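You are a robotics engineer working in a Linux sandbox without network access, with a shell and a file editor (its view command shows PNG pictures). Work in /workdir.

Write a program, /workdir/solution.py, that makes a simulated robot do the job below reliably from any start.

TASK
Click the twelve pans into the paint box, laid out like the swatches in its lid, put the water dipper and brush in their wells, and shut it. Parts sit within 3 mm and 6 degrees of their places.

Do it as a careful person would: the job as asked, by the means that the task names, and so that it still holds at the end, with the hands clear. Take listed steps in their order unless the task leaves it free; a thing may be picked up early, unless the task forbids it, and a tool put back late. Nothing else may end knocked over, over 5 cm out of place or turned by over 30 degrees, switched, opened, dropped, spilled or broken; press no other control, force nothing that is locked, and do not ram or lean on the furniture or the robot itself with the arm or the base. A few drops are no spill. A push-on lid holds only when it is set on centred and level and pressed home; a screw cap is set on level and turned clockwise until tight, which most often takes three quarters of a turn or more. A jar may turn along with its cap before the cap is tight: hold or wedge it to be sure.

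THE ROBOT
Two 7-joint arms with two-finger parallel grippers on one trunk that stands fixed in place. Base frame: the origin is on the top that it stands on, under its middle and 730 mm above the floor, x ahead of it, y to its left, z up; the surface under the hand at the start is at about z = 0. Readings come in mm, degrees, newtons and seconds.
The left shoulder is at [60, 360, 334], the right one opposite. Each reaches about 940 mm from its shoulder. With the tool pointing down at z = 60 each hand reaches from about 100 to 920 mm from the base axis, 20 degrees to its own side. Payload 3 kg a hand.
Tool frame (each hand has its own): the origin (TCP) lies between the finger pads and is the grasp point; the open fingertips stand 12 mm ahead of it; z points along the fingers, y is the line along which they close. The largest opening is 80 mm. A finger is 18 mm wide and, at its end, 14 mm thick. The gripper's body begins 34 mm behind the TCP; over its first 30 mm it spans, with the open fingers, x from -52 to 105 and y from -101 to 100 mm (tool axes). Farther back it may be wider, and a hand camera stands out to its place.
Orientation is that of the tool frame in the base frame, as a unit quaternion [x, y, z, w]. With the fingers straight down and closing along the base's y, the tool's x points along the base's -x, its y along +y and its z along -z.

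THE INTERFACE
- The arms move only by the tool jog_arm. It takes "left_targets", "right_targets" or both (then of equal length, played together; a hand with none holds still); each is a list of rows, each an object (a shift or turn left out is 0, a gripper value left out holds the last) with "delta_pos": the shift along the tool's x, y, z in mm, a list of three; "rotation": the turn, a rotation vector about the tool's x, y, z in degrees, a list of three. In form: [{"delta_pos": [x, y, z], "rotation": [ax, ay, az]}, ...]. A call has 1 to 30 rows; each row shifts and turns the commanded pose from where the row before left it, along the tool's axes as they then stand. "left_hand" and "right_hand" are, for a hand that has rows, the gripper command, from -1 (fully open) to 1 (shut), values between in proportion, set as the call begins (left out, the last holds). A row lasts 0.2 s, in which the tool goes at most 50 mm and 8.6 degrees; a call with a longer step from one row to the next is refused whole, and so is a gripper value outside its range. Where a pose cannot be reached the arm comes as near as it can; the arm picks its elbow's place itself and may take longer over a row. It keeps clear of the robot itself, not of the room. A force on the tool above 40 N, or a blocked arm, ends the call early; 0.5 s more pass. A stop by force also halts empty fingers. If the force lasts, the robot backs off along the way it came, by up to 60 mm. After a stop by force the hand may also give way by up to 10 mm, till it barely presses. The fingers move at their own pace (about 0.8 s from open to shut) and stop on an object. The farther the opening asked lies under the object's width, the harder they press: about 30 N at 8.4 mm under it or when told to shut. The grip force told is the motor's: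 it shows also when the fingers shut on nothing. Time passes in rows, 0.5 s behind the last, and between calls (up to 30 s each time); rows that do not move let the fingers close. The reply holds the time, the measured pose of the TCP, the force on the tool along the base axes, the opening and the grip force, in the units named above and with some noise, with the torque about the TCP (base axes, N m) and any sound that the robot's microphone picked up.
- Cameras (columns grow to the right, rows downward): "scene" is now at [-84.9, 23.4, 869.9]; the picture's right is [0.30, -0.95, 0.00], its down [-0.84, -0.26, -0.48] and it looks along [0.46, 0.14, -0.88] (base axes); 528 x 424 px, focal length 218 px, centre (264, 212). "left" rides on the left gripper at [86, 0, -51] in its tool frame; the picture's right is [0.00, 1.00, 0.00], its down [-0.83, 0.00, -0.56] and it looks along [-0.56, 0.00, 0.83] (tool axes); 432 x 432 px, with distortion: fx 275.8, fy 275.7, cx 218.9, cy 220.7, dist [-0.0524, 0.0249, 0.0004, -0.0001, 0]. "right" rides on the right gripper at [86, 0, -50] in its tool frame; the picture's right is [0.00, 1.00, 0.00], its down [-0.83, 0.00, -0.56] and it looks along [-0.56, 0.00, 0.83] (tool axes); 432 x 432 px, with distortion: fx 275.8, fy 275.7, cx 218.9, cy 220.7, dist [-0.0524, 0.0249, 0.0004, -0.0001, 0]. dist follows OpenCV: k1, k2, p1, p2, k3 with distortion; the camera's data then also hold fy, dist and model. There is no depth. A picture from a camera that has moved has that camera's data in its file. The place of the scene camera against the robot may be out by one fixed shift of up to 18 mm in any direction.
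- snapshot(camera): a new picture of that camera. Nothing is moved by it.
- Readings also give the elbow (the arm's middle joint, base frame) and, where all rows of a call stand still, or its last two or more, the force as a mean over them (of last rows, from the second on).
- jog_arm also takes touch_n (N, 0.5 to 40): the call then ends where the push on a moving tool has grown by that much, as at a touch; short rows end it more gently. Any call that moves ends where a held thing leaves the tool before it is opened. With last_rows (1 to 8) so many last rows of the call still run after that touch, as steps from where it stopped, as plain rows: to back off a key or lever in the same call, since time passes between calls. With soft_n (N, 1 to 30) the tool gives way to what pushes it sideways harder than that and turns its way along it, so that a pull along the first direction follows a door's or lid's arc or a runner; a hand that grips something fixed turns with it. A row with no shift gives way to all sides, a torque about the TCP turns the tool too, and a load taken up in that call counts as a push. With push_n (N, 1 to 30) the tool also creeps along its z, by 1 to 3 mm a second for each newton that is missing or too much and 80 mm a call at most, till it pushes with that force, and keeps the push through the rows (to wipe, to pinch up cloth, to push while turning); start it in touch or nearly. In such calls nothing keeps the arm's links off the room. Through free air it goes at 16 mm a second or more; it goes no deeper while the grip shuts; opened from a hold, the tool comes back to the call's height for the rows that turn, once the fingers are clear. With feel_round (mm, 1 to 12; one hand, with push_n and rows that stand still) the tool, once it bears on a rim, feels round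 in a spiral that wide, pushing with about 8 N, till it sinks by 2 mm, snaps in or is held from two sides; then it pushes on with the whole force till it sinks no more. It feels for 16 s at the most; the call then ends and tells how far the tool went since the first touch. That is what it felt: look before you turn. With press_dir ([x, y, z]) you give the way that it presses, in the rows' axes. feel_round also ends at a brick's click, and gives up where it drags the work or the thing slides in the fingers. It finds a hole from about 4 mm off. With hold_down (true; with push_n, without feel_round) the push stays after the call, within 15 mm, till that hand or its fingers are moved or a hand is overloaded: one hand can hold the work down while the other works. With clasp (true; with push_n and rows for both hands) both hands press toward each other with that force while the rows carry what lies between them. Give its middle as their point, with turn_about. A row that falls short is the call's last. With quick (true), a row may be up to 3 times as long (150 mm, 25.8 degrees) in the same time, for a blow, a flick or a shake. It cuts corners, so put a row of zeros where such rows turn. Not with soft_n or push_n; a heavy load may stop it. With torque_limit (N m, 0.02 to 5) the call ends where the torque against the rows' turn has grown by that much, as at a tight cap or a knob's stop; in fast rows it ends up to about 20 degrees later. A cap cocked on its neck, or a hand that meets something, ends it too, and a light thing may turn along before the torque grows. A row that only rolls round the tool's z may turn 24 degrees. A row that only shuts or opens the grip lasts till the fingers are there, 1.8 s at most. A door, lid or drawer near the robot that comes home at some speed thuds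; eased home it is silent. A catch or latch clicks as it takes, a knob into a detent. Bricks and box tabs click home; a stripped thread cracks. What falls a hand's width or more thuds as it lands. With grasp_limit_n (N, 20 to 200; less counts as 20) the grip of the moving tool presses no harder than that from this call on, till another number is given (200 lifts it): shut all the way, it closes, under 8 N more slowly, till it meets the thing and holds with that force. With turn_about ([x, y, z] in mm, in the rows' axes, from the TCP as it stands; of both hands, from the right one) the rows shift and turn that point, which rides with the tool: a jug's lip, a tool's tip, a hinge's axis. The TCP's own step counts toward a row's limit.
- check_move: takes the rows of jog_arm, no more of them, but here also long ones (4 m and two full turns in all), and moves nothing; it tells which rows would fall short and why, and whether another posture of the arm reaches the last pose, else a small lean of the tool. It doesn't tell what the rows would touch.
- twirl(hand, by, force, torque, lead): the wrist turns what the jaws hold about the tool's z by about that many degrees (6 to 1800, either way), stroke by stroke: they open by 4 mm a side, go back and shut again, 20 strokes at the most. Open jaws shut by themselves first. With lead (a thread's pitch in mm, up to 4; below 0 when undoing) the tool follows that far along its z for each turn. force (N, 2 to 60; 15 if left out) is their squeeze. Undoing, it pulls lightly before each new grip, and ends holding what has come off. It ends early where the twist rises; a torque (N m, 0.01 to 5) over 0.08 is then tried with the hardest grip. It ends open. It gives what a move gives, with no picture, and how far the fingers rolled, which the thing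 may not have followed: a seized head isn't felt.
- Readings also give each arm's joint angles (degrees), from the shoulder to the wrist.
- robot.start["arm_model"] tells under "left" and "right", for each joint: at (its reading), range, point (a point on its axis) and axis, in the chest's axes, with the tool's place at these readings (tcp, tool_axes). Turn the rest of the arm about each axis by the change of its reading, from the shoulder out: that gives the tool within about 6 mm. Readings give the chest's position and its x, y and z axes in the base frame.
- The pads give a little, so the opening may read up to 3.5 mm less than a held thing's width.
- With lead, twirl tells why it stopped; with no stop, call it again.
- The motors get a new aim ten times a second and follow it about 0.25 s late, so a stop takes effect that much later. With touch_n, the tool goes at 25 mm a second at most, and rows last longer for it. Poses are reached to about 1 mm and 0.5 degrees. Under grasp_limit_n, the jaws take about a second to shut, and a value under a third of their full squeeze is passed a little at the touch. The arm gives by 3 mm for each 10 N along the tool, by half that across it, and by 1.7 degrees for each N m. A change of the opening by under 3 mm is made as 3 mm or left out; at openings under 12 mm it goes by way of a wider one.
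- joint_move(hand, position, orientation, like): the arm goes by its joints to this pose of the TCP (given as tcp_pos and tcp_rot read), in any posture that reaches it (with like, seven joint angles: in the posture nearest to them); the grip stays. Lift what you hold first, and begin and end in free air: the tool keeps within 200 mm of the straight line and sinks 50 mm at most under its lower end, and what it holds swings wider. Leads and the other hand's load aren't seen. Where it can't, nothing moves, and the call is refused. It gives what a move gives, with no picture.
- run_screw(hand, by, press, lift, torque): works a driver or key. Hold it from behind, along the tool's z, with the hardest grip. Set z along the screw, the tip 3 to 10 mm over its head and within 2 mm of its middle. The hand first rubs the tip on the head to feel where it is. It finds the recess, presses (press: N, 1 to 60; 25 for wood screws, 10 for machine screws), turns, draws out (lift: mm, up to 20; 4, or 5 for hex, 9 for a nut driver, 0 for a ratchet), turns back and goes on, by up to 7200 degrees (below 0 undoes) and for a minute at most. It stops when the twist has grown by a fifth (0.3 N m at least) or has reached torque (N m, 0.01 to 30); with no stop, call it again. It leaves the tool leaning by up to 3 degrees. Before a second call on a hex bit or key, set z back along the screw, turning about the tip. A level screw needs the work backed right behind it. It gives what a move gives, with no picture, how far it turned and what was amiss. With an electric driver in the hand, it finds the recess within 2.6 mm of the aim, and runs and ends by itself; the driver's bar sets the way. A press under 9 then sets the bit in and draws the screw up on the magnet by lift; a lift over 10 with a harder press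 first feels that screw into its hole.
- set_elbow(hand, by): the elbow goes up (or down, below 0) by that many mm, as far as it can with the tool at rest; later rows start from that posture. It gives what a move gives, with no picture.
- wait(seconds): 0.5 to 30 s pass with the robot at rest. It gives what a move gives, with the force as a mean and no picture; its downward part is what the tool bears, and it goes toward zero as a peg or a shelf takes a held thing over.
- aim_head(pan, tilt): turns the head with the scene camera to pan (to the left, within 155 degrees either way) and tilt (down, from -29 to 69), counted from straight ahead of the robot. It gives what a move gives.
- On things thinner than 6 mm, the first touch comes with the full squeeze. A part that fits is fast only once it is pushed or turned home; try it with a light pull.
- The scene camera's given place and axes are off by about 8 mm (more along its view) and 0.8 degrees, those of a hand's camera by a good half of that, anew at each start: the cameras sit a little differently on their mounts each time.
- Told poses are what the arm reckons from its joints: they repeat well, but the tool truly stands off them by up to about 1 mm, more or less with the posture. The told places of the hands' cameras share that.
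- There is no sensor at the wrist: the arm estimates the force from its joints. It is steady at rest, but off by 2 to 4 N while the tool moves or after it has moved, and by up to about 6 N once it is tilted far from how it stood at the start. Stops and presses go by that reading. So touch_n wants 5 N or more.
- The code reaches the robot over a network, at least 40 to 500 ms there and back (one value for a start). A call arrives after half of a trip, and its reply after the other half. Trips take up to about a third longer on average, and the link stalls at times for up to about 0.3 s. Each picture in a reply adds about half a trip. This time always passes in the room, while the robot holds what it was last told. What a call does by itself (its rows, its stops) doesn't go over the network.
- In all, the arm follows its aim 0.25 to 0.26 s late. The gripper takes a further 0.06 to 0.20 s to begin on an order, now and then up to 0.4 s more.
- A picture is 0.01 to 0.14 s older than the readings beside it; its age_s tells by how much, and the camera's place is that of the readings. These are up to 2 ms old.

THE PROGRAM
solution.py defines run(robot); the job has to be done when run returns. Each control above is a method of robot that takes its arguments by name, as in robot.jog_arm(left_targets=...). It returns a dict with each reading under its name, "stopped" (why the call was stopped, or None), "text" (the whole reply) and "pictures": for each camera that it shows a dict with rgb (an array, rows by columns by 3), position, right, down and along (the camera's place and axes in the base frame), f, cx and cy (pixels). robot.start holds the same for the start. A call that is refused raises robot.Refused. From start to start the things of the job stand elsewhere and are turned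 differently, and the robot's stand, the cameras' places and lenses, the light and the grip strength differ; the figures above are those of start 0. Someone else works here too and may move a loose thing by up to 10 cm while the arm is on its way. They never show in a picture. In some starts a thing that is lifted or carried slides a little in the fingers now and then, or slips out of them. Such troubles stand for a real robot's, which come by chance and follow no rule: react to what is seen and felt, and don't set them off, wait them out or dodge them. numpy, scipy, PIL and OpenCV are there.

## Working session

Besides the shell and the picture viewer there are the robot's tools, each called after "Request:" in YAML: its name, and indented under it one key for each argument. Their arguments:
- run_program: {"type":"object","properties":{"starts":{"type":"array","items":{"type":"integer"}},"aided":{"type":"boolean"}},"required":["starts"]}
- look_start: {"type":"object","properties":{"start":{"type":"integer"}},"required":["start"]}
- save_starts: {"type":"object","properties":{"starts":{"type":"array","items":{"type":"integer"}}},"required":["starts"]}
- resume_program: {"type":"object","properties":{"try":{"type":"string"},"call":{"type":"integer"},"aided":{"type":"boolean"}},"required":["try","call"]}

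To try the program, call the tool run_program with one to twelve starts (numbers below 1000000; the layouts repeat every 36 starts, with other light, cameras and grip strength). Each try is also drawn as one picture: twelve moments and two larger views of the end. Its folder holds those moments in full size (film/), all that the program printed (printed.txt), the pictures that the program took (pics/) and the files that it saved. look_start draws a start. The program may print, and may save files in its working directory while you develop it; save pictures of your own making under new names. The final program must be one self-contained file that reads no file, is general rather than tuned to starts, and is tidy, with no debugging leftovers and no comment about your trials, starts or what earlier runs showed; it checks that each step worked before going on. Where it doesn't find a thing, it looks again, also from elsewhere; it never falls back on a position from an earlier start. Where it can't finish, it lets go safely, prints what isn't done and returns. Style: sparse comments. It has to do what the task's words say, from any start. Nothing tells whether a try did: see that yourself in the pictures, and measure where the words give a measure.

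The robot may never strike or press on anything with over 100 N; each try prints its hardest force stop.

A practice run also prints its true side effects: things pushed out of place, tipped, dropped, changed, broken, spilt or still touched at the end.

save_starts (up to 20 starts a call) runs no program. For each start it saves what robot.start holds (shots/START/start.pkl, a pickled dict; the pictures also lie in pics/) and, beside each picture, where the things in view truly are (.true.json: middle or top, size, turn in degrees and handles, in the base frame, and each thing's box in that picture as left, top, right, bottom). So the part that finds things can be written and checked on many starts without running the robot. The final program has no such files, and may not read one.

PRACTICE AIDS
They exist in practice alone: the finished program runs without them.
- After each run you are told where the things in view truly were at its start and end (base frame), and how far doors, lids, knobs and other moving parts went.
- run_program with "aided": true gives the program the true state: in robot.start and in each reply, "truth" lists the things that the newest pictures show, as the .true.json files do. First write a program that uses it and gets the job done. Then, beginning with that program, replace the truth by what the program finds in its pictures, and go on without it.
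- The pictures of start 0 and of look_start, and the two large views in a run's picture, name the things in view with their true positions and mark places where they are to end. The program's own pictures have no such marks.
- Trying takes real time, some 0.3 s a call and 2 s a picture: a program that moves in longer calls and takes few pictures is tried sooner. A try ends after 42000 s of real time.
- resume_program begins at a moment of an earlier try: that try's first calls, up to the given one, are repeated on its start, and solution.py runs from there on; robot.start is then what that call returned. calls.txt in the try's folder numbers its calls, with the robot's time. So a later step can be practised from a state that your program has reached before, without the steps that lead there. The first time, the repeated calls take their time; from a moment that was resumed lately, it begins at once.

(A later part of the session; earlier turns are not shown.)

View /workdir/runs/003_start1/pics/000_scene.png

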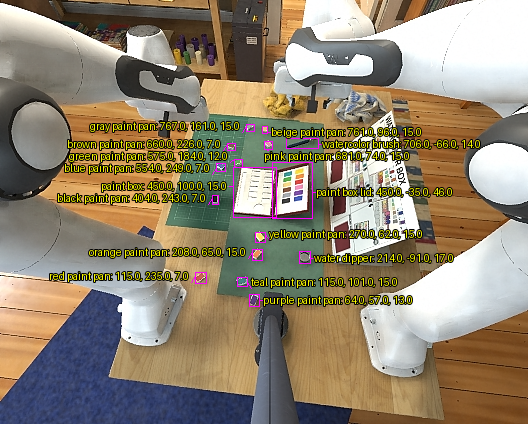

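```bash
cd /workdir; python3 - <<'E'
import pickle, json
for s in range(36):
    d=pickle.load(open(f'shots/{s}/start.pkl','rb'))
    th={}
    for c in ['scene','left','right']:
        for t in json.load(open(f'shots/{s}/pics/000_{c}.true.json'))['things']:
            th[t['name']]=t
    print('==',s,[round(v) for v in d['left_tcp_pos']],[round(v) for v in d['right_tcp_pos']],d['head pan, tilt'], d['pictures']['scene']['f'], d['pictures']['left']['f'],len(th))
    o=[]
    for n,t in th.items():
        if 'pan' in n: continue
        if 'size' not in t: 
            t.pop('box',0); o.append(str(t)); continue
        o.append(f"{n.split()[-1]}({t['centre'][0]:.0f},{t['centre'][1]:.0f},{t['centre'][2]:.0f} y{t['yaw']:.0f} t{t['tilt']})")
    print('  ',' '.join(o))
    print('  ',' '.join(f"{n.split()[0][:4]}({t['centre'][0]:.0f},{t['centre'][1]:.0f},{t['centre'][2]:.0f}{' T%d'%t['tilt'] if t['tilt'] else ''})" for n,t in th.items() if 'pan' in n))
E
```

```text
== 0 [383, 470, 297] [570, -39, 273] [17.3, 61.4] 218.1 275.8 16
   box(441,216,12 y39 t3) dipper(148,-27,17 y91 t0) brush(724,-17,14 y162 t0) board(450,10,4 y-180 t0)
   yell(290,146,15) oran(199,102,15) red(222,334,7) pink(603,298,7) purp(85,193,10 T90) blue(627,251,7) teal(113,97,15) gree(615,198,7) beig(812,299,7) brow(625,151,15) gray(725,311,7) blac(476,56,15)
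== 1 [518, 340, 247] [558, -50, 337] [5.0, 62.9] 271.3 275.8 16
   box(450,100,15 y-180 t0) dipper(214,-91,17 y-175 t0) brush(706,-66,14 y-63 t0) {'name': 'paint box lid', 'centre': [450.0, -35.0, 46.0], 'handles': [[450.0, -93.0, 87.0]], 'moves': 'turns', 'axis': [1.0, 0.0, 0.0], 'pivot': [450.0, 32.0, 22.0], 'now': 150.0, 'shut_open': [0.0, 150.0]}
   yell(270,62,15) oran(208,65,15) red(115,235,7) pink(681,74,15) purp(64,57,13 T25) blue(554,249,7) teal(115,101,15) gree(575,184,12 T21) beig(761,96,15) brow(660,226,7) gray(767,161,15) blac(404,243,7)
== 2 [473, 299, 279] [552, -110, 329] [15.0, 59.1] 210.3 275.8 16
   box(574,199,12 y-6 t4) dipper(293,-14,17 y149 t0) brush(862,-39,14 y28 t0) {'name': 'paint box lid', 'centre': [588.0, 335.0, 34.0], 'handles': [[595.0, 396.0, 72.0]], 'moves': 'turns', 'axis': [-0.99, 0.1, -0.01], 'pivot': [582.0, 267.0, 15.0], 'now': 150.0, 'shut_open': [0.0, 150.0]}
   yell(612,53,15) oran(244,278,7) red(240,50,15) pink(691,88,15) purp(174,153,15) blue(712,307,7) teal(284,146,15) gree(720,179,13 T28) beig(851,236,7) brow(762,90,15) gray(897,93,15) blac(427,240,7)
== 3 [482, 435, 318] [634, -78, 284] [12.6, 59.4] 227.3 275.8 16
   box(550,100,15 y180 t0) dipper(274,14,17 y90 t0) brush(861,25,14 y5 t0) {'name': 'paint box lid', 'centre': [550.0, -35.0, 46.0], 'handles': [[550.0, -94.0, 87.0]], 'moves': 'turns', 'axis': [1.0, 0.0, 0.0], 'pivot': [550.0, 31.0, 22.0], 'now': 150.0, 'shut_open': [0.0, 150.0]}
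   yell(499,241,7) oran(260,290,7) red(323,122,15) pink(561,243,7) purp(175,60,15) blue(731,86,15) teal(219,221,7) gree(636,220,7) beig(823,95,15) brow(717,158,15) gray(866,190,10 T90) blac(422,266,7)
== 4 [394, 414, 259] [568, 53, 283] [7.9, 60.9] 231.7 275.8 16
   box(450,100,15 y-180 t0) dipper(187,-38,17 y50 t0) brush(686,-13,14 y133 t0) {'name': 'paint box lid', 'centre': [450.0, -35.0, 46.0], 'handles': [[450.0, -93.0, 87.0]], 'moves': 'turns', 'axis': [1.0, 0.0, 0.0], 'pivot': [450.0, 32.0, 22.0], 'now': 150.0, 'shut_open': [0.0, 150.0]}
   yell(334,306,7) oran(198,221,7) red(193,159,15) pink(609,256,7) purp(131,87,15) blue(634,93,15) teal(105,148,15) gree(552,245,7) beig(761,133,15) brow(485,226,7) gray(826,65,15) blac(290,78,15)
== 5 [518, 400, 349] [557, -60, 327] [20.3, 62.0] 226.6 275.8 16
   box(450,100,15 y-180 t0) dipper(224,-20,17 y136 t0) brush(708,-22,14 y-40 t0) {'name': 'paint box lid', 'centre': [450.0, -35.0, 46.0], 'handles': [[450.0, -93.0, 87.0]], 'moves': 'turns', 'axis': [1.0, 0.0, 0.0], 'pivot': [450.0, 32.0, 22.0], 'now': 150.0, 'shut_open': [0.0, 150.0]}
   yell(242,71,15) oran(184,70,15) red(230,189,10 T38) pink(632,245,7) purp(222,280,7) blue(505,289,7) teal(86,96,15) gree(448,236,7) beig(799,167,15) brow(522,246,7) gray(760,86,15) blac(371,259,7)
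== 6 [519, 427, 262] [558, 42, 336] [8.6, 62.8] 223.7 275.8 16
   box(450,100,15 y-180 t0) dipper(137,-17,17 y-46 t0) brush(739,-64,14 y109 t0) {'name': 'paint box lid', 'centre': [450.0, -35.0, 46.0], 'handles': [[450.0, -93.0, 87.0]], 'moves': 'turns', 'axis': [1.0, 0.0, 0.0], 'pivot': [450.0, 32.0, 22.0], 'now': 150.0, 'shut_open': [0.0, 150.0]}
   yell(362,198,7) oran(163,113,15) red(213,58,15) pink(582,242,7) purp(181,278,7) blue(637,91,15) teal(67,96,14 T29) gree(658,154,15) beig(736,165,15) brow(495,210,7) gray(723,220,7) blac(282,61,15)
== 7 [478, 417, 277] [531, 2, 294] [7.8, 59.0] 250.0 275.8 16
   box(550,150,15 y-180 t0) dipper(305,-21,17 y156 t0) brush(767,-29,14 y176 t0) {'name': 'paint box lid', 'centre': [550.0, 15.0, 46.0], 'handles': [[550.0, -43.0, 87.0]], 'moves': 'turns', 'axis': [1.0, 0.0, 0.0], 'pivot': [550.0, 82.0, 22.0], 'now': 150.0, 'shut_open': [0.0, 150.0]}
   yell(522,308,7) oran(247,129,15) red(179,131,15) pink(795,139,15) purp(329,286,7) blue(624,324,7) teal(313,338,7) gree(678,259,7) beig(865,106,15) brow(711,379,7) gray(836,233,12 T23) blac(390,128,15)
== 8 [487, 463, 258] [608, -65, 285] [18.9, 62.2] 229.7 275.8 16
   box(450,100,15 y-180 t0) dipper(109,50,17 y-77 t0) brush(698,-50,14 y151 t0) {'name': 'paint box lid', 'centre': [450.0, -35.0, 46.0], 'handles': [[450.0, -93.0, 87.0]], 'moves': 'turns', 'axis': [1.0, 0.0, 0.0], 'pivot': [450.0, 32.0, 22.0], 'now': 150.0, 'shut_open': [0.0, 150.0]}
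   yell(321,97,15) oran(81,146,15) red(230,219,7) pink(697,270,7) purp(206,279,7) blue(662,134,15) teal(166,182,12 T25) gree(614,187,11 T56) beig(814,61,15) brow(702,148,15) gray(735,67,15) blac(369,246,7)
== 9 [510, 437, 296] [550, -40, 306] [6.1, 58.3] 226.6 275.8 16
   box(550,100,15 y180 t0) dipper(192,9,17 y-15 t0) brush(785,-43,14 y-62 t0) {'name': 'paint box lid', 'centre': [550.0, -35.0, 46.0], 'handles': [[550.0, -94.0, 87.0]], 'moves': 'turns', 'axis': [1.0, 0.0, 0.0], 'pivot': [550.0, 31.0, 22.0], 'now': 150.0, 'shut_open': [0.0, 150.0]}
   yell(445,227,7) oran(212,231,7) red(192,76,15) pink(747,133,15) purp(308,117,15) blue(684,301,7) teal(261,245,7) gree(558,201,7) beig(827,232,7) brow(690,241,7) gray(913,182,12 T23) blac(403,72,15)
== 10 [472, 478, 284] [596, -114, 281] [13.5, 59.2] 197.9 275.8 16
   box(550,100,15 y-180 t0) dipper(179,49,17 y-125 t0) brush(799,-68,14 y118 t0) {'name': 'paint box lid', 'centre': [550.0, -35.0, 46.0], 'handles': [[550.0, -94.0, 87.0]], 'moves': 'turns', 'axis': [1.0, 0.0, 0.0], 'pivot': [550.0, 31.0, 22.0], 'now': 150.0, 'shut_open': [0.0, 150.0]} leaflet(513,-299,133 y171 t0)
   yell(462,247,7) red(175,277,7) pink(699,280,7) purp(284,106,15) blue(735,80,15) teal(207,109,15) gree(622,224,7) beig(890,72,15) brow(781,154,15) gray(898,262,7) blac(401,236,7)
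== 11 [429, 534, 249] [563, 55, 277] [15.9, 61.7] 216.7 275.8 16
   box(450,100,15 y180 t0) dipper(162,-44,17 y66 t0) brush(685,-54,14 y133 t0) {'name': 'paint box lid', 'centre': [450.0, -35.0, 46.0], 'handles': [[450.0, -94.0, 87.0]], 'moves': 'turns', 'axis': [1.0, 0.0, 0.0], 'pivot': [450.0, 31.0, 22.0], 'now': 150.0, 'shut_open': [0.0, 150.0]}
   yell(310,161,15) oran(106,83,15) red(205,306,7) pink(438,231,7) purp(202,219,7) blue(693,251,7) teal(56,134,10 T90) gree(672,115,15) beig(771,257,7) brow(571,250,7) gray(658,52,15) blac(337,231,7)
== 12 [450, 432, 316] [576, 8, 252] [8.9, 58.4] 231.1 275.8 16
   box(550,100,15 y-180 t0) dipper(251,14,17 y-92 t0) brush(840,22,14 y165 t0) {'name': 'paint box lid', 'centre': [550.0, -35.0, 46.0], 'handles': [[550.0, -93.0, 87.0]], 'moves': 'turns', 'axis': [1.0, 0.0, 0.0], 'pivot': [550.0, 32.0, 22.0], 'now': 150.0, 'shut_open': [0.0, 150.0]}
   yell(495,303,7) oran(325,139,15) red(276,216,7) pink(710,281,7) purp(178,74,15) blue(750,111,15) teal(244,82,15) gree(614,304,7) beig(876,242,7) brow(622,212,7) gray(838,117,15) blac(407,132,15)
== 13 [479, 359, 302] [561, -102, 258] [1.7, 59.9] 215.4 275.8 16
   box(500,100,15 y-180 t0) dipper(226,-71,17 y-15 t0) brush(761,-70,14 y28 t0) {'name': 'paint box lid', 'centre': [500.0, -35.0, 46.0], 'handles': [[500.0, -94.0, 87.0]], 'moves': 'turns', 'axis': [1.0, 0.0, 0.0], 'pivot': [500.0, 31.0, 22.0], 'now': 150.0, 'shut_open': [0.0, 150.0]}
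   yell(380,252,7) oran(189,122,15) red(241,211,7) pink(663,147,15) purp(205,50,15) blue(659,286,7) teal(128,123,15) gree(603,216,7) beig(809,152,15) brow(624,60,15) gray(859,168,15) blac(362,160,15)
== 14 [486, 392, 302] [651, -26, 320] [2.6, 59.0] 248.3 275.8 16
   box(566,133,15 y9 t1) dipper(267,-21,17 y-155 t0) brush(865,-46,14 y63 t0) {'name': 'paint box lid', 'centre': [545.0, 267.0, 44.0], 'handles': [[535.0, 325.0, 85.0]], 'moves': 'turns', 'axis': [-0.99, -0.16, 0.01], 'pivot': [555.0, 201.0, 21.0], 'now': 150.0, 'shut_open': [0.0, 150.0]} board(550,10,4 y-180 t0)
   yell(393,98,15) oran(328,142,15) red(225,131,15) pink(703,146,15) purp(218,261,7) blue(722,83,15) teal(180,60,15) gree(781,102,15) beig(906,119,15) gray(813,211,7) blac(342,59,15)
== 15 [523, 409, 355] [537, -69, 284] [10.4, 57.7] 240.3 275.8 16
   box(560,208,13 y36 t3) dipper(317,-93,17 y-156 t0) brush(835,-37,14 y54 t0) board(550,10,4 y-180 t0)
   yell(489,55,15) oran(320,295,7) red(242,91,15) pink(770,326,7) purp(175,218,7) blue(749,258,7) teal(312,64,15) gree(753,121,15) beig(840,101,15) brow(730,189,11 T56) gray(904,183,12 T31) blac(390,78,15)
== 16 [509, 403, 329] [553, -89, 347] [-11.0, 60.7] 205.8 275.8 16
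   box(450,100,15 y-180 t0) dipper(149,-11,17 y41 t0) brush(693,-22,14 y-59 t0) {'name': 'paint box lid', 'centre': [450.0, -35.0, 46.0], 'handles': [[450.0, -93.0, 87.0]], 'moves': 'turns', 'axis': [1.0, 0.0, 0.0], 'pivot': [450.0, 32.0, 22.0], 'now': 150.0, 'shut_open': [0.0, 150.0]}
   yell(291,127,15) oran(160,78,15) red(219,189,11 T18) pink(593,94,15) purp(128,137,15) blue(547,317,7) teal(73,87,15) gree(642,252,7) beig(719,99,15) brow(456,293,7) gray(798,52,15) blac(380,251,7)
== 17 [466, 367, 296] [485, -6, 331] [6.2, 58.3] 200.1 275.8 16
   box(550,100,15 y-180 t0) dipper(226,-33,17 y55 t0) brush(843,-86,14 y-49 t0) {'name': 'paint box lid', 'centre': [550.0, -35.0, 46.0], 'handles': [[550.0, -93.0, 87.0]], 'moves': 'turns', 'axis': [1.0, 0.0, 0.0], 'pivot': [550.0, 32.0, 22.0], 'now': 150.0, 'shut_open': [0.0, 150.0]}
   yell(518,244,7) oran(185,178,14 T29) red(309,252,7) pink(554,299,7) purp(198,60,15) blue(569,218,7) teal(229,139,15) gree(718,293,7) beig(809,235,7) brow(783,127,15) gray(903,265,7) blac(458,232,7)
== 18 [472, 478, 285] [550, 25, 298] [20.6, 63.0] 270.0 275.8 16
   box(450,100,15 y-180 t0) dipper(131,-28,17 y78 t0) brush(771,29,14 y2 t0) {'name': 'paint box lid', 'centre': [450.0, -35.0, 46.0], 'handles': [[450.0, -93.0, 87.0]], 'moves': 'turns', 'axis': [1.0, 0.0, 0.0], 'pivot': [450.0, 32.0, 22.0], 'now': 150.0, 'shut_open': [0.0, 150.0]}
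   yell(320,149,15) oran(102,99,15) red(168,58,15) pink(532,216,7) purp(220,338,7) blue(638,129,15) teal(178,234,7) gree(604,185,10 T33) beig(740,78,15) brow(551,328,7) gray(780,76,15) blac(314,55,15)
== 19 [359, 448, 269] [557, 52, 289] [24.1, 60.1] 229.7 275.8 16
   box(550,150,15 y-180 t0) dipper(246,21,17 y143 t0) brush(761,84,14 y-151 t0) {'name': 'paint box lid', 'centre': [550.0, 15.0, 46.0], 'handles': [[550.0, -43.0, 87.0]], 'moves': 'turns', 'axis': [1.0, 0.0, 0.0], 'pivot': [550.0, 82.0, 22.0], 'now': 150.0, 'shut_open': [0.0, 150.0]}
   yell(421,148,15) oran(235,147,15) red(329,381,7) pink(575,384,7) purp(330,204,15) blue(554,280,7) teal(211,195,15) gree(754,200,15) beig(926,246,10 T90) brow(658,279,7) gray(836,236,11 T19) blac(480,273,7)
== 20 [550, 386, 258] [647, -45, 252] [3.9, 57.9] 257.6 275.8 16
   box(550,100,15 y-180 t0) dipper(263,-3,17 y-62 t0) brush(879,-12,14 y-42 t0) {'name': 'paint box lid', 'centre': [550.0, -35.0, 46.0], 'handles': [[550.0, -93.0, 87.0]], 'moves': 'turns', 'axis': [1.0, 0.0, 0.0], 'pivot': [550.0, 32.0, 22.0], 'now': 150.0, 'shut_open': [0.0, 150.0]}
   yell(390,146,15) oran(308,257,7) red(236,144,15) pink(615,273,7) purp(226,96,15) blue(548,246,7) teal(289,52,15) gree(688,262,7) beig(915,145,15) brow(610,202,7) gray(865,90,15) blac(423,83,15)
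== 21 [487, 433, 280] [644, -36, 353] [9.1, 60.5] 209.2 275.8 16
   box(450,100,15 y-180 t0) dipper(201,-33,17 y91 t0) brush(749,-55,14 y58 t0) {'name': 'paint box lid', 'centre': [450.0, -35.0, 46.0], 'handles': [[450.0, -94.0, 87.0]], 'moves': 'turns', 'axis': [1.0, 0.0, 0.0], 'pivot': [450.0, 31.0, 22.0], 'now': 150.0, 'shut_open': [0.0, 150.0]}
   yell(298,246,7) oran(201,99,15) red(155,124,15) pink(514,283,7) purp(201,234,7) blue(463,217,7) teal(112,174,15) gree(692,143,15) beig(765,53,15) brow(704,99,15) gray(791,288,7) blac(291,181,12 T27)
== 22 [417, 408, 261] [614, 79, 315] [10.7, 61.6] 244.6 275.8 16
   box(450,100,15 y-180 t0) dipper(211,-26,17 y-89 t0) brush(734,-15,14 y-86 t0) {'name': 'paint box lid', 'centre': [450.0, -35.0, 46.0], 'handles': [[450.0, -93.0, 87.0]], 'moves': 'turns', 'axis': [1.0, 0.0, 0.0], 'pivot': [450.0, 32.0, 22.0], 'now': 150.0, 'shut_open': [0.0, 150.0]}
   yell(370,208,7) oran(80,141,15) red(127,154,15) pink(704,274,7) purp(227,169,15) blue(520,240,7) teal(221,242,7) gree(461,226,7) beig(788,65,15) brow(494,334,7) gray(721,129,15) blac(290,78,15)
== 23 [445, 445, 332] [518, -21, 270] [28.0, 49.7] 198.2 275.8 16
   box(550,150,15 y-180 t0) dipper(292,15,17 y-137 t0) brush(847,-10,14 y21 t0) {'name': 'paint box lid', 'centre': [550.0, 15.0, 46.0], 'handles': [[550.0, -44.0, 87.0]], 'moves': 'turns', 'axis': [1.0, 0.0, 0.0], 'pivot': [550.0, 81.0, 22.0], 'now': 150.0, 'shut_open': [0.0, 150.0]} board(550,60,4 y-180 t0) leaflet(521,-238,133 y175 t0)
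   yell(484,334,7) oran(205,128,15) red(251,179,15) pink(776,308,7) blue(779,206,15) gree(566,321,7) beig(893,282,7) brow(790,159,15) gray(907,155,15) blac(445,274,7)
== 24 [411, 476, 357] [549, -30, 347] [17.4, 58.2] 206.4 275.8 16
   box(552,226,14 y178 t1) dipper(224,75,17 y-9 t0) brush(807,22,14 y41 t0) {'name': 'paint box lid', 'centre': [547.0, 92.0, 48.0], 'handles': [[545.0, 34.0, 90.0]], 'moves': 'turns', 'axis': [1.0, -0.03, 0.0], 'pivot': [550.0, 158.0, 22.0], 'now': 150.0, 'shut_open': [0.0, 150.0]}
   yell(411,229,13 T31) oran(164,180,13 T24) red(319,312,7) pink(794,115,15) purp(282,130,15) blue(774,186,15) teal(225,203,15) gree(660,386,7) beig(828,282,7) brow(601,344,7) gray(893,137,15) blac(390,128,15)
== 25 [482, 468, 284] [539, -28, 280] [7.8, 58.1] 219.5 275.8 16
   box(550,100,15 y-180 t0) dipper(300,-16,17 y-177 t0) brush(855,-25,14 y170 t0) {'name': 'paint box lid', 'centre': [550.0, -35.0, 46.0], 'handles': [[550.0, -93.0, 87.0]], 'moves': 'turns', 'axis': [1.0, 0.0, 0.0], 'pivot': [550.0, 32.0, 22.0], 'now': 150.0, 'shut_open': [0.0, 150.0]}
   yell(413,156,15) oran(199,95,15) red(298,148,15) pink(748,325,7) purp(306,62,15) blue(710,78,15) teal(287,231,7) gree(525,226,7) beig(812,77,15) brow(592,283,7) gray(909,110,15) blac(401,93,15)
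== 26 [441, 367, 340] [641, -61, 304] [10.4, 58.1] 229.3 275.8 16
   box(550,150,15 y-180 t0) dipper(323,16,17 y93 t0) brush(846,25,14 y-35 t0) {'name': 'paint box lid', 'centre': [550.0, 15.0, 46.0], 'handles': [[550.0, -44.0, 87.0]], 'moves': 'turns', 'axis': [1.0, 0.0, 0.0], 'pivot': [550.0, 81.0, 22.0], 'now': 150.0, 'shut_open': [0.0, 150.0]}
   yell(387,110,15) oran(300,298,7) red(184,176,15) pink(581,272,7) purp(235,317,7) blue(755,194,15) teal(327,151,15) gree(687,215,15) beig(818,131,15) brow(662,356,7) gray(919,177,15) blac(499,313,7)
== 27 [417, 531, 346] [618, 53, 271] [14.0, 61.5] 248.2 275.8 16
   box(450,100,15 y-180 t0) dipper(160,-27,17 y-134 t0) brush(678,-69,14 y77 t0) {'name': 'paint box lid', 'centre': [450.0, -35.0, 46.0], 'handles': [[450.0, -93.0, 87.0]], 'moves': 'turns', 'axis': [1.0, 0.0, 0.0], 'pivot': [450.0, 32.0, 22.0], 'now': 150.0, 'shut_open': [0.0, 150.0]}
   yell(367,296,7) oran(71,103,15) red(204,300,7) pink(642,300,7) purp(188,246,7) blue(435,312,7) teal(122,110,15) gree(509,244,7) beig(626,52,15) brow(442,234,7) gray(758,230,7) blac(256,54,15)
== 28 [550, 386, 266] [603, -85, 272] [3.1, 59.0] 231.1 275.8 16
   box(550,100,15 y-180 t0) dipper(251,-40,17 y-147 t0) brush(799,-85,14 y-89 t0) {'name': 'paint box lid', 'centre': [550.0, -35.0, 46.0], 'handles': [[550.0, -93.0, 87.0]], 'moves': 'turns', 'axis': [1.0, 0.0, 0.0], 'pivot': [550.0, 32.0, 22.0], 'now': 150.0, 'shut_open': [0.0, 150.0]}
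   yell(468,219,7) oran(182,169,15) red(279,242,7) pink(681,119,15) purp(335,69,15) blue(553,257,7) teal(299,187,10 T34) gree(655,223,7) beig(849,197,10 T90) brow(741,253,7) gray(712,53,15) blac(397,112,15)
== 29 [504, 444, 288] [593, -24, 309] [11.4, 61.3] 201.9 275.8 16
   box(450,100,15 y-180 t0) dipper(187,-87,17 y157 t0) brush(667,-79,14 y152 t0) {'name': 'paint box lid', 'centre': [450.0, -35.0, 46.0], 'handles': [[450.0, -93.0, 87.0]], 'moves': 'turns', 'axis': [1.0, 0.0, 0.0], 'pivot': [450.0, 32.0, 22.0], 'now': 150.0, 'shut_open': [0.0, 150.0]}
   yell(420,209,7) oran(233,296,7) red(108,63,15) pink(552,304,7) purp(167,124,15) blue(656,181,12 T29) teal(97,147,15) gree(695,110,15) beig(761,223,7) brow(583,215,7) gray(748,58,15) blac(372,279,7)
== 30 [366, 382, 284] [602, 31, 255] [12.1, 57.9] 267.7 275.8 16
   box(529,149,15 y-168 t0) dipper(280,30,17 y46 t0) brush(810,0,14 y-176 t0) {'name': 'paint box lid', 'centre': [558.0, 17.0, 46.0], 'handles': [[571.0, -40.0, 87.0]], 'moves': 'turns', 'axis': [0.98, 0.22, 0.0], 'pivot': [544.0, 82.0, 22.0], 'now': 150.0, 'shut_open': [0.0, 150.0]}
   yell(455,301,7) oran(330,366,7) red(272,142,15) pink(680,142,15) purp(246,205,15) blue(783,136,15) teal(200,144,15) gree(749,378,7) beig(834,373,7) brow(652,357,7) gray(898,164,15) blac(504,271,7)
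== 31 [459, 321, 301] [602, -108, 340] [19.0, 58.3] 272.5 275.8 16
   box(550,100,15 y-180 t0) dipper(264,-8,17 y-84 t0) brush(794,-79,14 y119 t0) {'name': 'paint box lid', 'centre': [550.0, -35.0, 46.0], 'handles': [[550.0, -94.0, 87.0]], 'moves': 'turns', 'axis': [1.0, 0.0, 0.0], 'pivot': [550.0, 31.0, 22.0], 'now': 150.0, 'shut_open': [0.0, 150.0]}
   yell(404,159,15) oran(237,293,7) red(270,141,15) pink(750,145,15) purp(275,56,15) blue(688,158,15) teal(292,272,7) gree(798,214,7) beig(900,170,15) brow(713,91,15) gray(861,112,15) blac(163,69,12 T24)
== 32 [566, 386, 302] [596, -53, 253] [8.5, 57.3] 201.6 275.8 13
   box(556,66,15 y148 t0) dipper(265,-58,17 y-170 t0) brush(782,-45,14 y-127 t0) {'name': 'paint box lid', 'centre': [484.0, -48.0, 46.0], 'handles': [[453.0, -98.0, 87.0]], 'moves': 'turns', 'axis': [0.85, -0.53, 0.0], 'pivot': [519.0, 8.0, 22.0], 'now': 150.0, 'shut_open': [0.0, 150.0]} board(550,10,4 y-180 t0) leaflet(583,-308,133 y-174 t0)
   pink(704,93,15) blue(683,339,7) teal(232,73,15) gree(678,258,7) beig(836,133,15) brow(616,226,7) gray(881,173,15)
== 33 [453, 511, 275] [572, -23, 344] [5.8, 62.3] 254.2 275.8 16
   box(439,187,14 y-167 t1) dipper(171,-6,17 y-114 t0) brush(662,-53,14 y135 t0) {'name': 'paint box lid', 'centre': [469.0, 56.0, 47.0], 'handles': [[483.0, 0.0, 90.0]], 'moves': 'turns', 'axis': [0.97, 0.23, 0.0], 'pivot': [454.0, 121.0, 22.0], 'now': 150.0, 'shut_open': [0.0, 150.0]}
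   yell(341,61,15) oran(210,250,7) red(141,208,7) pink(639,94,15) purp(74,146,15) blue(606,131,15) teal(209,168,15) gree(576,224,7) beig(759,165,15) brow(551,311,7) gray(718,331,7) blac(290,78,15)
== 34 [455, 494, 299] [484, 30, 257] [5.2, 61.7] 213.5 275.8 16
   box(450,100,15 y180 t0) dipper(165,-9,17 y100 t0) brush(782,-24,14 y80 t0) {'name': 'paint box lid', 'centre': [450.0, -35.0, 46.0], 'handles': [[450.0, -94.0, 87.0]], 'moves': 'turns', 'axis': [1.0, 0.0, 0.0], 'pivot': [450.0, 31.0, 22.0], 'now': 150.0, 'shut_open': [0.0, 150.0]}
   yell(361,247,7) oran(88,140,15) red(145,218,7) pink(623,295,7) purp(94,77,15) blue(635,84,15) teal(207,92,15) gree(666,152,15) beig(769,189,11 T19) brow(580,228,7) gray(803,104,15) blac(307,63,15)
== 35 [487, 462, 337] [558, -45, 268] [11.0, 57.8] 203.1 275.8 15
   box(550,150,15 y-180 t0) dipper(323,-12,17 y96 t0) brush(862,-14,14 y-130 t0) {'name': 'paint box lid', 'centre': [550.0, 15.0, 46.0], 'handles': [[550.0, -43.0, 87.0]], 'moves': 'turns', 'axis': [1.0, 0.0, 0.0], 'pivot': [550.0, 82.0, 22.0], 'now': 150.0, 'shut_open': [0.0, 150.0]} leaflet(515,-254,133 y-168 t0) board(550,60,4 y-180 t0)
   oran(306,194,15) red(216,164,15) pink(752,233,12 T21) purp(218,256,7) blue(562,370,7) teal(268,268,7) gree(762,290,7) brow(603,291,7) gray(889,103,15)
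```

```bash
cd /workdir; mkdir -p v; python3 - <<'E'
import pickle, json, cv2, numpy as np
def im(s,c): return pickle.load(open(f'shots/{s}/start.pkl','rb'))['pictures'][c]['rgb'][:,:,::-1]
rows=[np.hstack([im(s,'scene') for s in r]) for r in [(2,3,10),(14,23,32)]]
cv2.imwrite('v/a.png',np.vstack(rows))
rows=[np.hstack([im(s,c) for s in r for c in ('right','left')]) for r in [(2,3),(23,32)]]
cv2.imwrite('v/b.png',np.vstack(rows))
E
```

```text
(no output)
```

View /workdir/v/a.png

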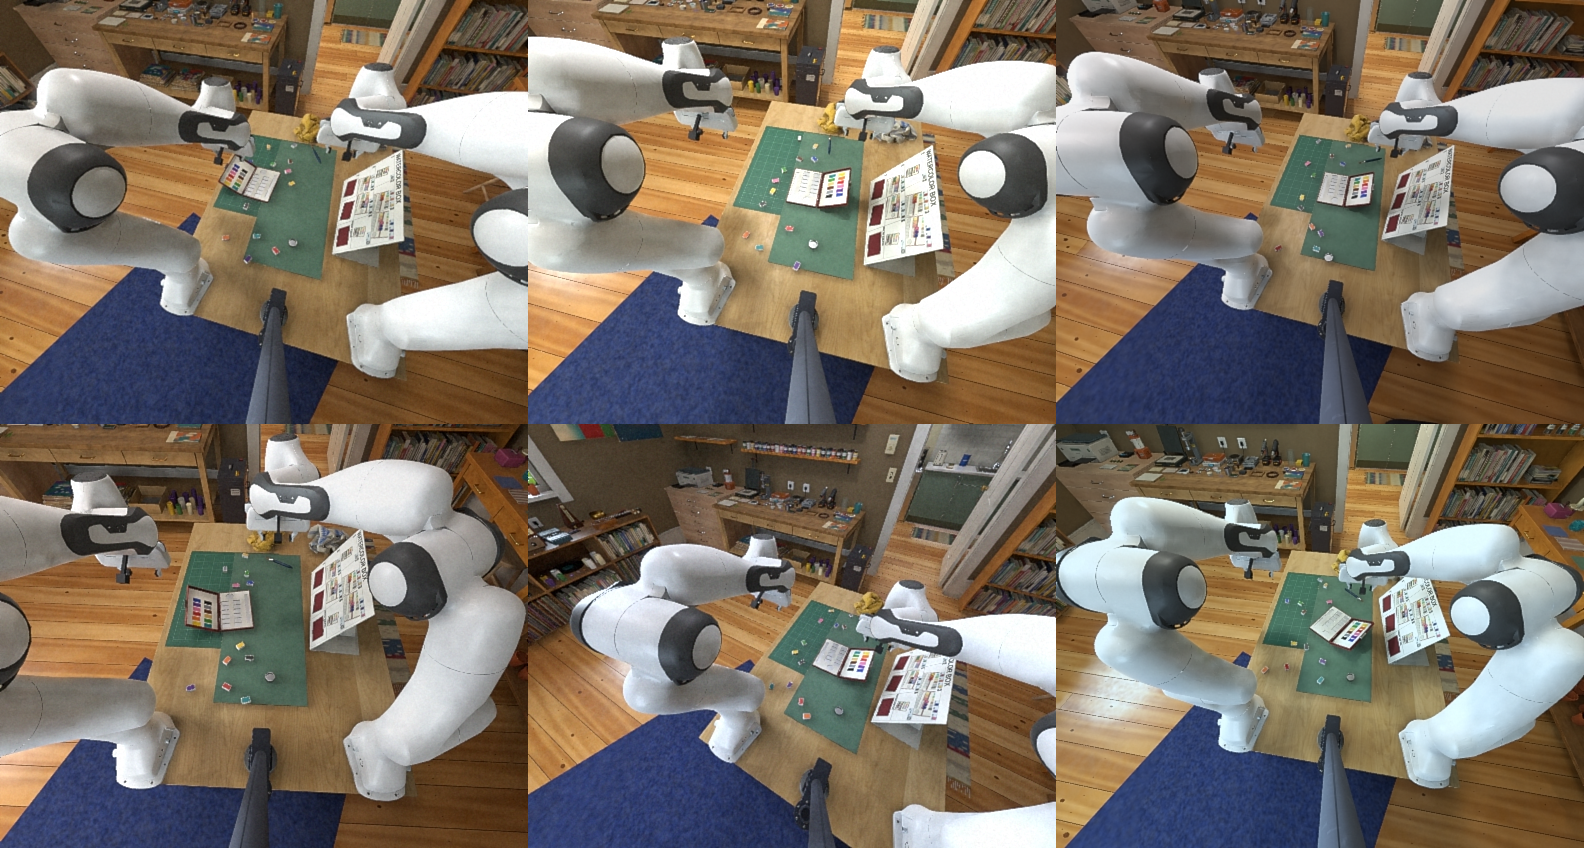

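View /workdir/v/b.png

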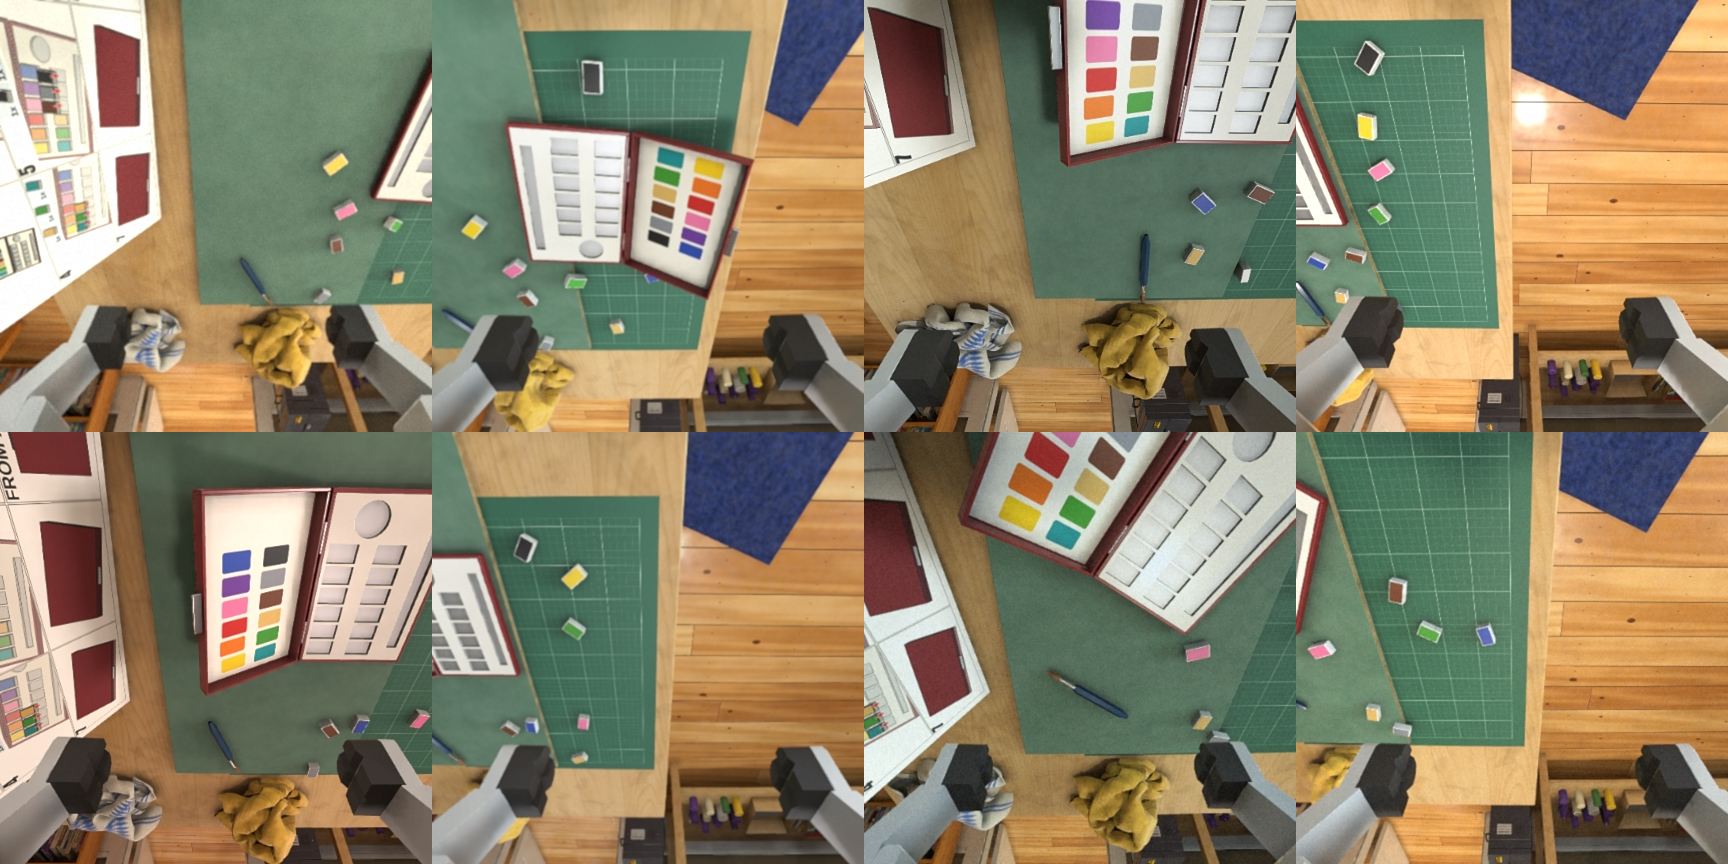

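```bash
cd /workdir; mkdir -p dev; cat > dev/base.py <<'E'
import pickle
import numpy as np, cv2
from scipy.spatial.transform import Rotation as Rot

def pose(R, p):
    T = np.eye(4); T[:3,:3] = R; T[:3,3] = p
    return T
def unit(v):
    v = np.asarray(v, float); return v/np.linalg.norm(v)
def Rz(a): return Rot.from_euler('z', a, degrees=True).as_matrix()
def Ry(a): return Rot.from_euler('y', a, degrees=True).as_matrix()
def Rx(a): return Rot.from_euler('x', a, degrees=True).as_matrix()
DOWN = np.diag([-1.,1,-1])
class Bot:
    def __init__(s, robot):
        s.r = robot; s.last = robot.start; s.n = 0; s.shots = []
        s.mount = {}
        for h in ('left','right'):
            if h in robot.start['pictures']:
                p = robot.start['pictures'][h]
                s.mount[h] = np.linalg.inv(s.T(h)) @ pose(np.array([p['right'],p['down'],p['along']]).T, p['position'])
            else:
                s.mount[h] = pose(np.array([[0,1,0],[-.8256,0,-.5643],[-.5643,0,.8256]]).T,[86,0,-51])
    def T(s, h):
        return pose(Rot.from_quat(s.last[h+'_tcp_rot']).as_matrix(), s.last[h+'_tcp_pos'])
    def rows(s, A, B, step=45, turn=8):
        d = B[:3,3]-A[:3,3]; rv = Rot.from_matrix(A[:3,:3].T@B[:3,:3]).as_rotvec()
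        n = int(max(1, np.ceil(np.linalg.norm(d)/step), np.ceil(np.degrees(np.linalg.norm(rv))/turn)))
        out = []
        for i in range(n):
            R = A[:3,:3]@Rot.from_rotvec(rv*i/n).as_matrix()
            out.append(dict(delta_pos=(R.T@d/n).tolist(), rotation=np.degrees(rv/n).tolist()))
        return out
    def go(s, h, B, grip=None, step=45, turn=8, say=True, **kw):
        rows = s.rows(s.T(h), B, step, turn)
        for i in range(0, len(rows), 30):
            a = {h+'_targets': rows[i:i+30]}
            if grip is not None: a[h+'_hand'] = grip
            s.last = s.r.jog_arm(**a, **kw)
            if s.last['stopped']: break
        if say: s.say(h, B)
        return s.last
    def say(s, h, B=None):
        l = s.last; T = s.T(h)
        e = '' if B is None else f"err {np.round(T[:3,3]-B[:3,3],1)} {np.degrees(Rot.from_matrix(T[:3,:3].T@B[:3,:3]).magnitude()):.1f}"
        extra=[x for x in l['text'].split('\n') if not x.startswith(('left_','right_','t:','chest','head'))]
        print(f"t{l['t']:.1f} {h} {l[h+'_tcp_pos']} {e} F{l[h+'_wrist_force']} o{l[h+'_opening']} g{l[h+'_gripper_force']} st={l['stopped']} {list(l['pictures'])} {extra}")
    def jmove(s, h, B, like=None):
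        kw = {} if like is None else dict(like=list(like))
        s.last = s.r.joint_move(hand=h, position=B[:3,3].tolist(), orientation=Rot.from_matrix(B[:3,:3]).as_quat().tolist(), **kw)
        s.say(h, B)
    def campose(s, h, eye, at, down):
        z = unit(np.subtract(at, eye)); x = unit(np.cross(down, z)); y = np.cross(z, x)
        return pose(np.array([x,y,z]).T, eye) @ np.linalg.inv(s.mount[h])
    def snap(s, cam, tag=''):
        s.last = s.r.snapshot(camera=cam)
        s.shots.append(dict(tag=tag, cam=cam, **{k:v for k,v in s.last.items()}))
        return s.last['pictures'][cam]
    def save(s):
        pickle.dump(s.shots, open('shots.pkl','wb'))
E
cat dev/base.py > solution.py; cat >> solution.py <<'E'
def run(robot):
    b = Bot(robot)
    print(b.mount)
    print(robot.start.get('truth'))
    print([k for k in dir(robot) if not k.startswith('_')])
    try:
        b.go('right', pose(DOWN,[450,-360,520]))
        print(b.last['text'])
        b.snap('scene')
        print(b.last['text']); print(b.last.keys())
        for x in (330,450,570):
            for z in (70,190):
                b.go('left', b.campose('left',[x,-140-z*0.3,z+130],[x,-270-z*0.3,z],[0,-1,0]))
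                b.snap('left','leaf')
        b.go('left', b.campose('left',[450,-30,330],[450,-300,130],[0,-1,0])); b.snap('left','leaf')
        print(b.last.get('truth'))
        b.go('left', b.campose('left',[450,50,260],[450,50,0],[1,0,0])); b.snap('left','box')
        b.go('left', b.campose('left',[450,100,190],[450,100,0],[1,0,0])); b.snap('left','box')
        b.go('left', b.campose('left',[400,110,140],[400,110,0],[1,0,0])); b.snap('left','box')
        b.go('left', b.campose('left',[490,110,140],[490,110,0],[1,0,0])); b.snap('left','box')
        for yaw in (0,-90):
            for x in (400,500):
                b.go('left', pose(Rz(yaw)@DOWN,[x,110,75])); b.snap('left','box')
        b.go('left', pose(Rz(-90)@DOWN,[450,0,130])); b.snap('left','box')
        b.go('left', pose(Rz(-90)@DOWN,[450,-90,130])); b.snap('left','box')
        b.go('left', pose(Rz(0)@DOWN,[450,-90,130])); b.snap('left','box')
        b.go('left', pose(Rz(90)@DOWN,[450,-90,130])); b.snap('left','box')
        b.go('left', pose(Rz(0)@DOWN,[450,170,130])); b.snap('left','box')
        b.go('left', pose(Rz(-90)@DOWN,[450,170,50])); b.snap('left','box')
        b.go('left', pose(Rz(0)@DOWN,[450,170,130]))
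        for p in ([575,184],[554,249],[706,-66]):
            b.go('left', pose(DOWN,[*p,150])); b.snap('left','pan')
            b.go('left', pose(DOWN,[*p,65])); b.snap('left','pan')
            b.go('left', pose(DOWN,[*p,150]))
        for p in ([270,62],[214,-91]):
            b.go('left', pose(DOWN,[*p,150])); b.snap('left','pan')
            b.go('left', pose(DOWN,[*p,50])); b.snap('left','pan')
            b.go('left', pose(DOWN,[*p,150]))
    finally:
        b.save()
E
```

```text
(no output)
```

Request:
run_program:
  starts: [1]
  aided: true

```text
start 1: the program crashed; ended at 3 s after 2 calls; force stops 0; side effects: none; picture: runs/004_start1/film.png
truly, at the start (base frame, mm): paint box middle [450.0, 100.0, 15.0], turned -180.0 degrees; water dipper middle [214.0, -91.0, 17.0], turned -175.0 degrees; watercolor brush middle [706.0, -66.0, 14.0], turned -63.0 degrees; yellow paint pan middle [270.0, 62.0, 15.0], turned 132.0 degrees; orange paint pan middle [208.0, 65.0, 15.0], turned 60.0 degrees; red paint pan middle [115.0, 235.0, 7.0], turned 46.0 degrees; pink paint pan middle [681.0, 74.0, 15.0], turned 130.0 degrees; purple paint pan middle [64.0, 57.0, 13.0], turned -106.0 degrees; blue paint pan middle [554.0, 249.0, 7.0], turned -30.0 degrees; teal paint pan middle [115.0, 101.0, 15.0], turned -157.0 degrees; green paint pan middle [575.0, 184.0, 12.0], turned -167.0 degrees; beige paint pan middle [761.0, 96.0, 15.0], turned 93.0 degrees; brown paint pan middle [660.0, 226.0, 7.0], turned 162.0 degrees; gray paint pan middle [767.0, 161.0, 15.0], turned -139.0 degrees; black paint pan middle [404.0, 243.0, 7.0], turned 100.0 degrees; paint box lid middle [450.0, -35.0, 46.0], turned to 150.0 degrees (shut 0.0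, open 150.0)
truly, at the end (base frame, mm): paint box middle [450.0, 100.0, 15.0], turned -180.0 degrees; water dipper middle [214.0, -91.0, 17.0], turned -175.0 degrees; watercolor brush middle [706.0, -66.0, 14.0], turned -63.0 degrees; yellow paint pan middle [270.0, 62.0, 15.0], turned 132.0 degrees; orange paint pan middle [208.0, 65.0, 15.0], turned 60.0 degrees; red paint pan middle [115.0, 235.0, 7.0], turned 46.0 degrees; pink paint pan middle [681.0, 74.0, 15.0], turned 130.0 degrees; purple paint pan middle [64.0, 57.0, 13.0], turned -106.0 degrees; blue paint pan middle [554.0, 249.0, 7.0], turned -30.0 degrees; teal paint pan middle [115.0, 101.0, 15.0], turned -157.0 degrees; green paint pan middle [575.0, 184.0, 12.0], turned -167.0 degrees; beige paint pan middle [761.0, 96.0, 15.0], turned 93.0 degrees; brown paint pan middle [660.0, 226.0, 7.0], turned 162.0 degrees; gray paint pan middle [767.0, 161.0, 15.0], turned -139.0 degrees; black paint pan middle [404.0, 243.0, 7.0], turned 100.0 degrees; green project board middle [450.0, 10.0, 4.0], turned -180.0 degrees
truly, parts that move: paint box lid turns from 0 (shut) to 150 (open) degrees: 150 at the start, 150 to 150 on the way, 150 at the end
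ze': [19.0, 30.0, 13.0], 'yaw': 93.0, 'tilt': 0, 'foot_top_z': [8.0, 21.0]}, {'name': 'brown paint pan', 'centre': [660.0, 226.0, 7.0], 'size': [19.0, 30.0, 13.0], 'yaw': 162.0, 'tilt': 0, 'foot_top_z': [0.0, 13.0]}, {'name': 'gray paint pan', 'centre': [767.0, 161.0, 15.0], 'size': [19.0, 30.0, 13.0], 'yaw': -139.0, 'tilt': 0, 'foot_top_z': [8.0, 21.0]}, {'name': 'black paint pan', 'centre': [404.0, 243.0, 7.0], 'size': [19.0, 30.0, 13.0], 'yaw': 100.0, 'tilt': 0, 'foot_top_z': [0.0, 13.0]}, {'name': 'paint box lid', 'centre': [450.0, -35.0, 46.0], 'handles': [[450.0, -93.0, 87.0]], 'moves': 'turns', 'axis': [1.0, 0.0, 0.0], 'pivot': [450.0, 32.0, 22.0], 'now': 150.0, 'shut_open': [0.0, 150.0]}]
['Refused', 'start']
t3.1 right [450.6, -359.3, 519.4] err [ 0.6  0.7 -0.6] 0.2 F[1.2, -2.0, 2.5] o80.2 g0.1 st=None [] ["right joints allow a turn about the tool's z of: [190.0, -280.0]"]
t: 3.1
left_tcp_pos: [518.1, 339.6, 246.9]
left_tcp_rot: [0.0, 1.0, 0.0, 0.0]
left_wrist_force: [-0.3, 0.0, 0.0]
left_wrist_torque: [0.01, -0.11, 0.01]
left_opening: 80.2
left_gripper_force: 0.0
left_joint angles: [1.2, -8.4, 1.3, 142.0, 0.3, 46.4, 2.4]
left_elbow: [95.1, 356.9, 659.1]
right_tcp_pos: [450.6, -359.3, 519.4]
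right_tcp_rot: [0.0, 1.0, -0.001, 0.001]
right_wrist_force: [1.2, -2.0, 2.5]
right_wrist_torque: [0.24, 0.14, -0.14]
right_opening: 80.2
right_gripper_force: 0.1
right_joint angles: [14.1, -29.9, -10.2, 120.2, -5.1, 89.3, 5.3]
right_elbow: [-21.0, -394.9, 647.9]
right joints allow a turn about the tool's z of: [190.0, -280.0]
chest position: [0.0, -0.1, 333.9]
chest axes: [[1.0, 0.0, 0.0], [0.0, 1.0, 0.0], [0.0, 0.0, 1.0]]
head pan, tilt: [5.0, 62.9]
taken
dict_keys(['stopped', 'text', 'taken', 'truth', 'pictures'])
Traceback (most recent call last):
  File "solution.py", line 73, in run
    b.go('left', b.campose('left',[x,-140-z*0.3,z+130],[x,-270-z*0.3,z],[0,-1,0]))
    ~~~~^^^^^^^^^^^^^^^^^^^^^^^^^^^^^^^^^^^^^^^^^^^^^^^^^^^^^^^^^^^^^^^^^^^^^^^^^^
  File "solution.py", line 35, in go
    rows = s.rows(s.T(h), B, step, turn)
                  ~~~^^^
  File "solution.py", line 25, in T
    return pose(Rot.from_quat(s.last[h+'_tcp_rot']).as_matrix(), s.last[h+'_tcp_pos'])
                              ~~~~~~^^^^^^^^^^^^^^
KeyError: 'left_tcp_rot'
```

```bash
cd /workdir; python3 - <<'E'
for f in ('dev/base.py','solution.py'):
    s=open(f).read()
    s=s.replace("""        s.last = s.r.snapshot(camera=cam)
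        s.shots.append(dict(tag=tag, cam=cam, **{k:v for k,v in s.last.items()}))
        return s.last['pictures'][cam]""","""        r = s.r.snapshot(camera=cam)
        s.last = {**s.last, **r}
        s.shots.append(dict(tag=tag, cam=cam, **{k:v for k,v in s.last.items()}))
        return r['pictures'][cam]""").replace("    print(robot.start.get('truth'))\n","")
    open(f,'w').write(s)
E
```

```text
(no output)
```

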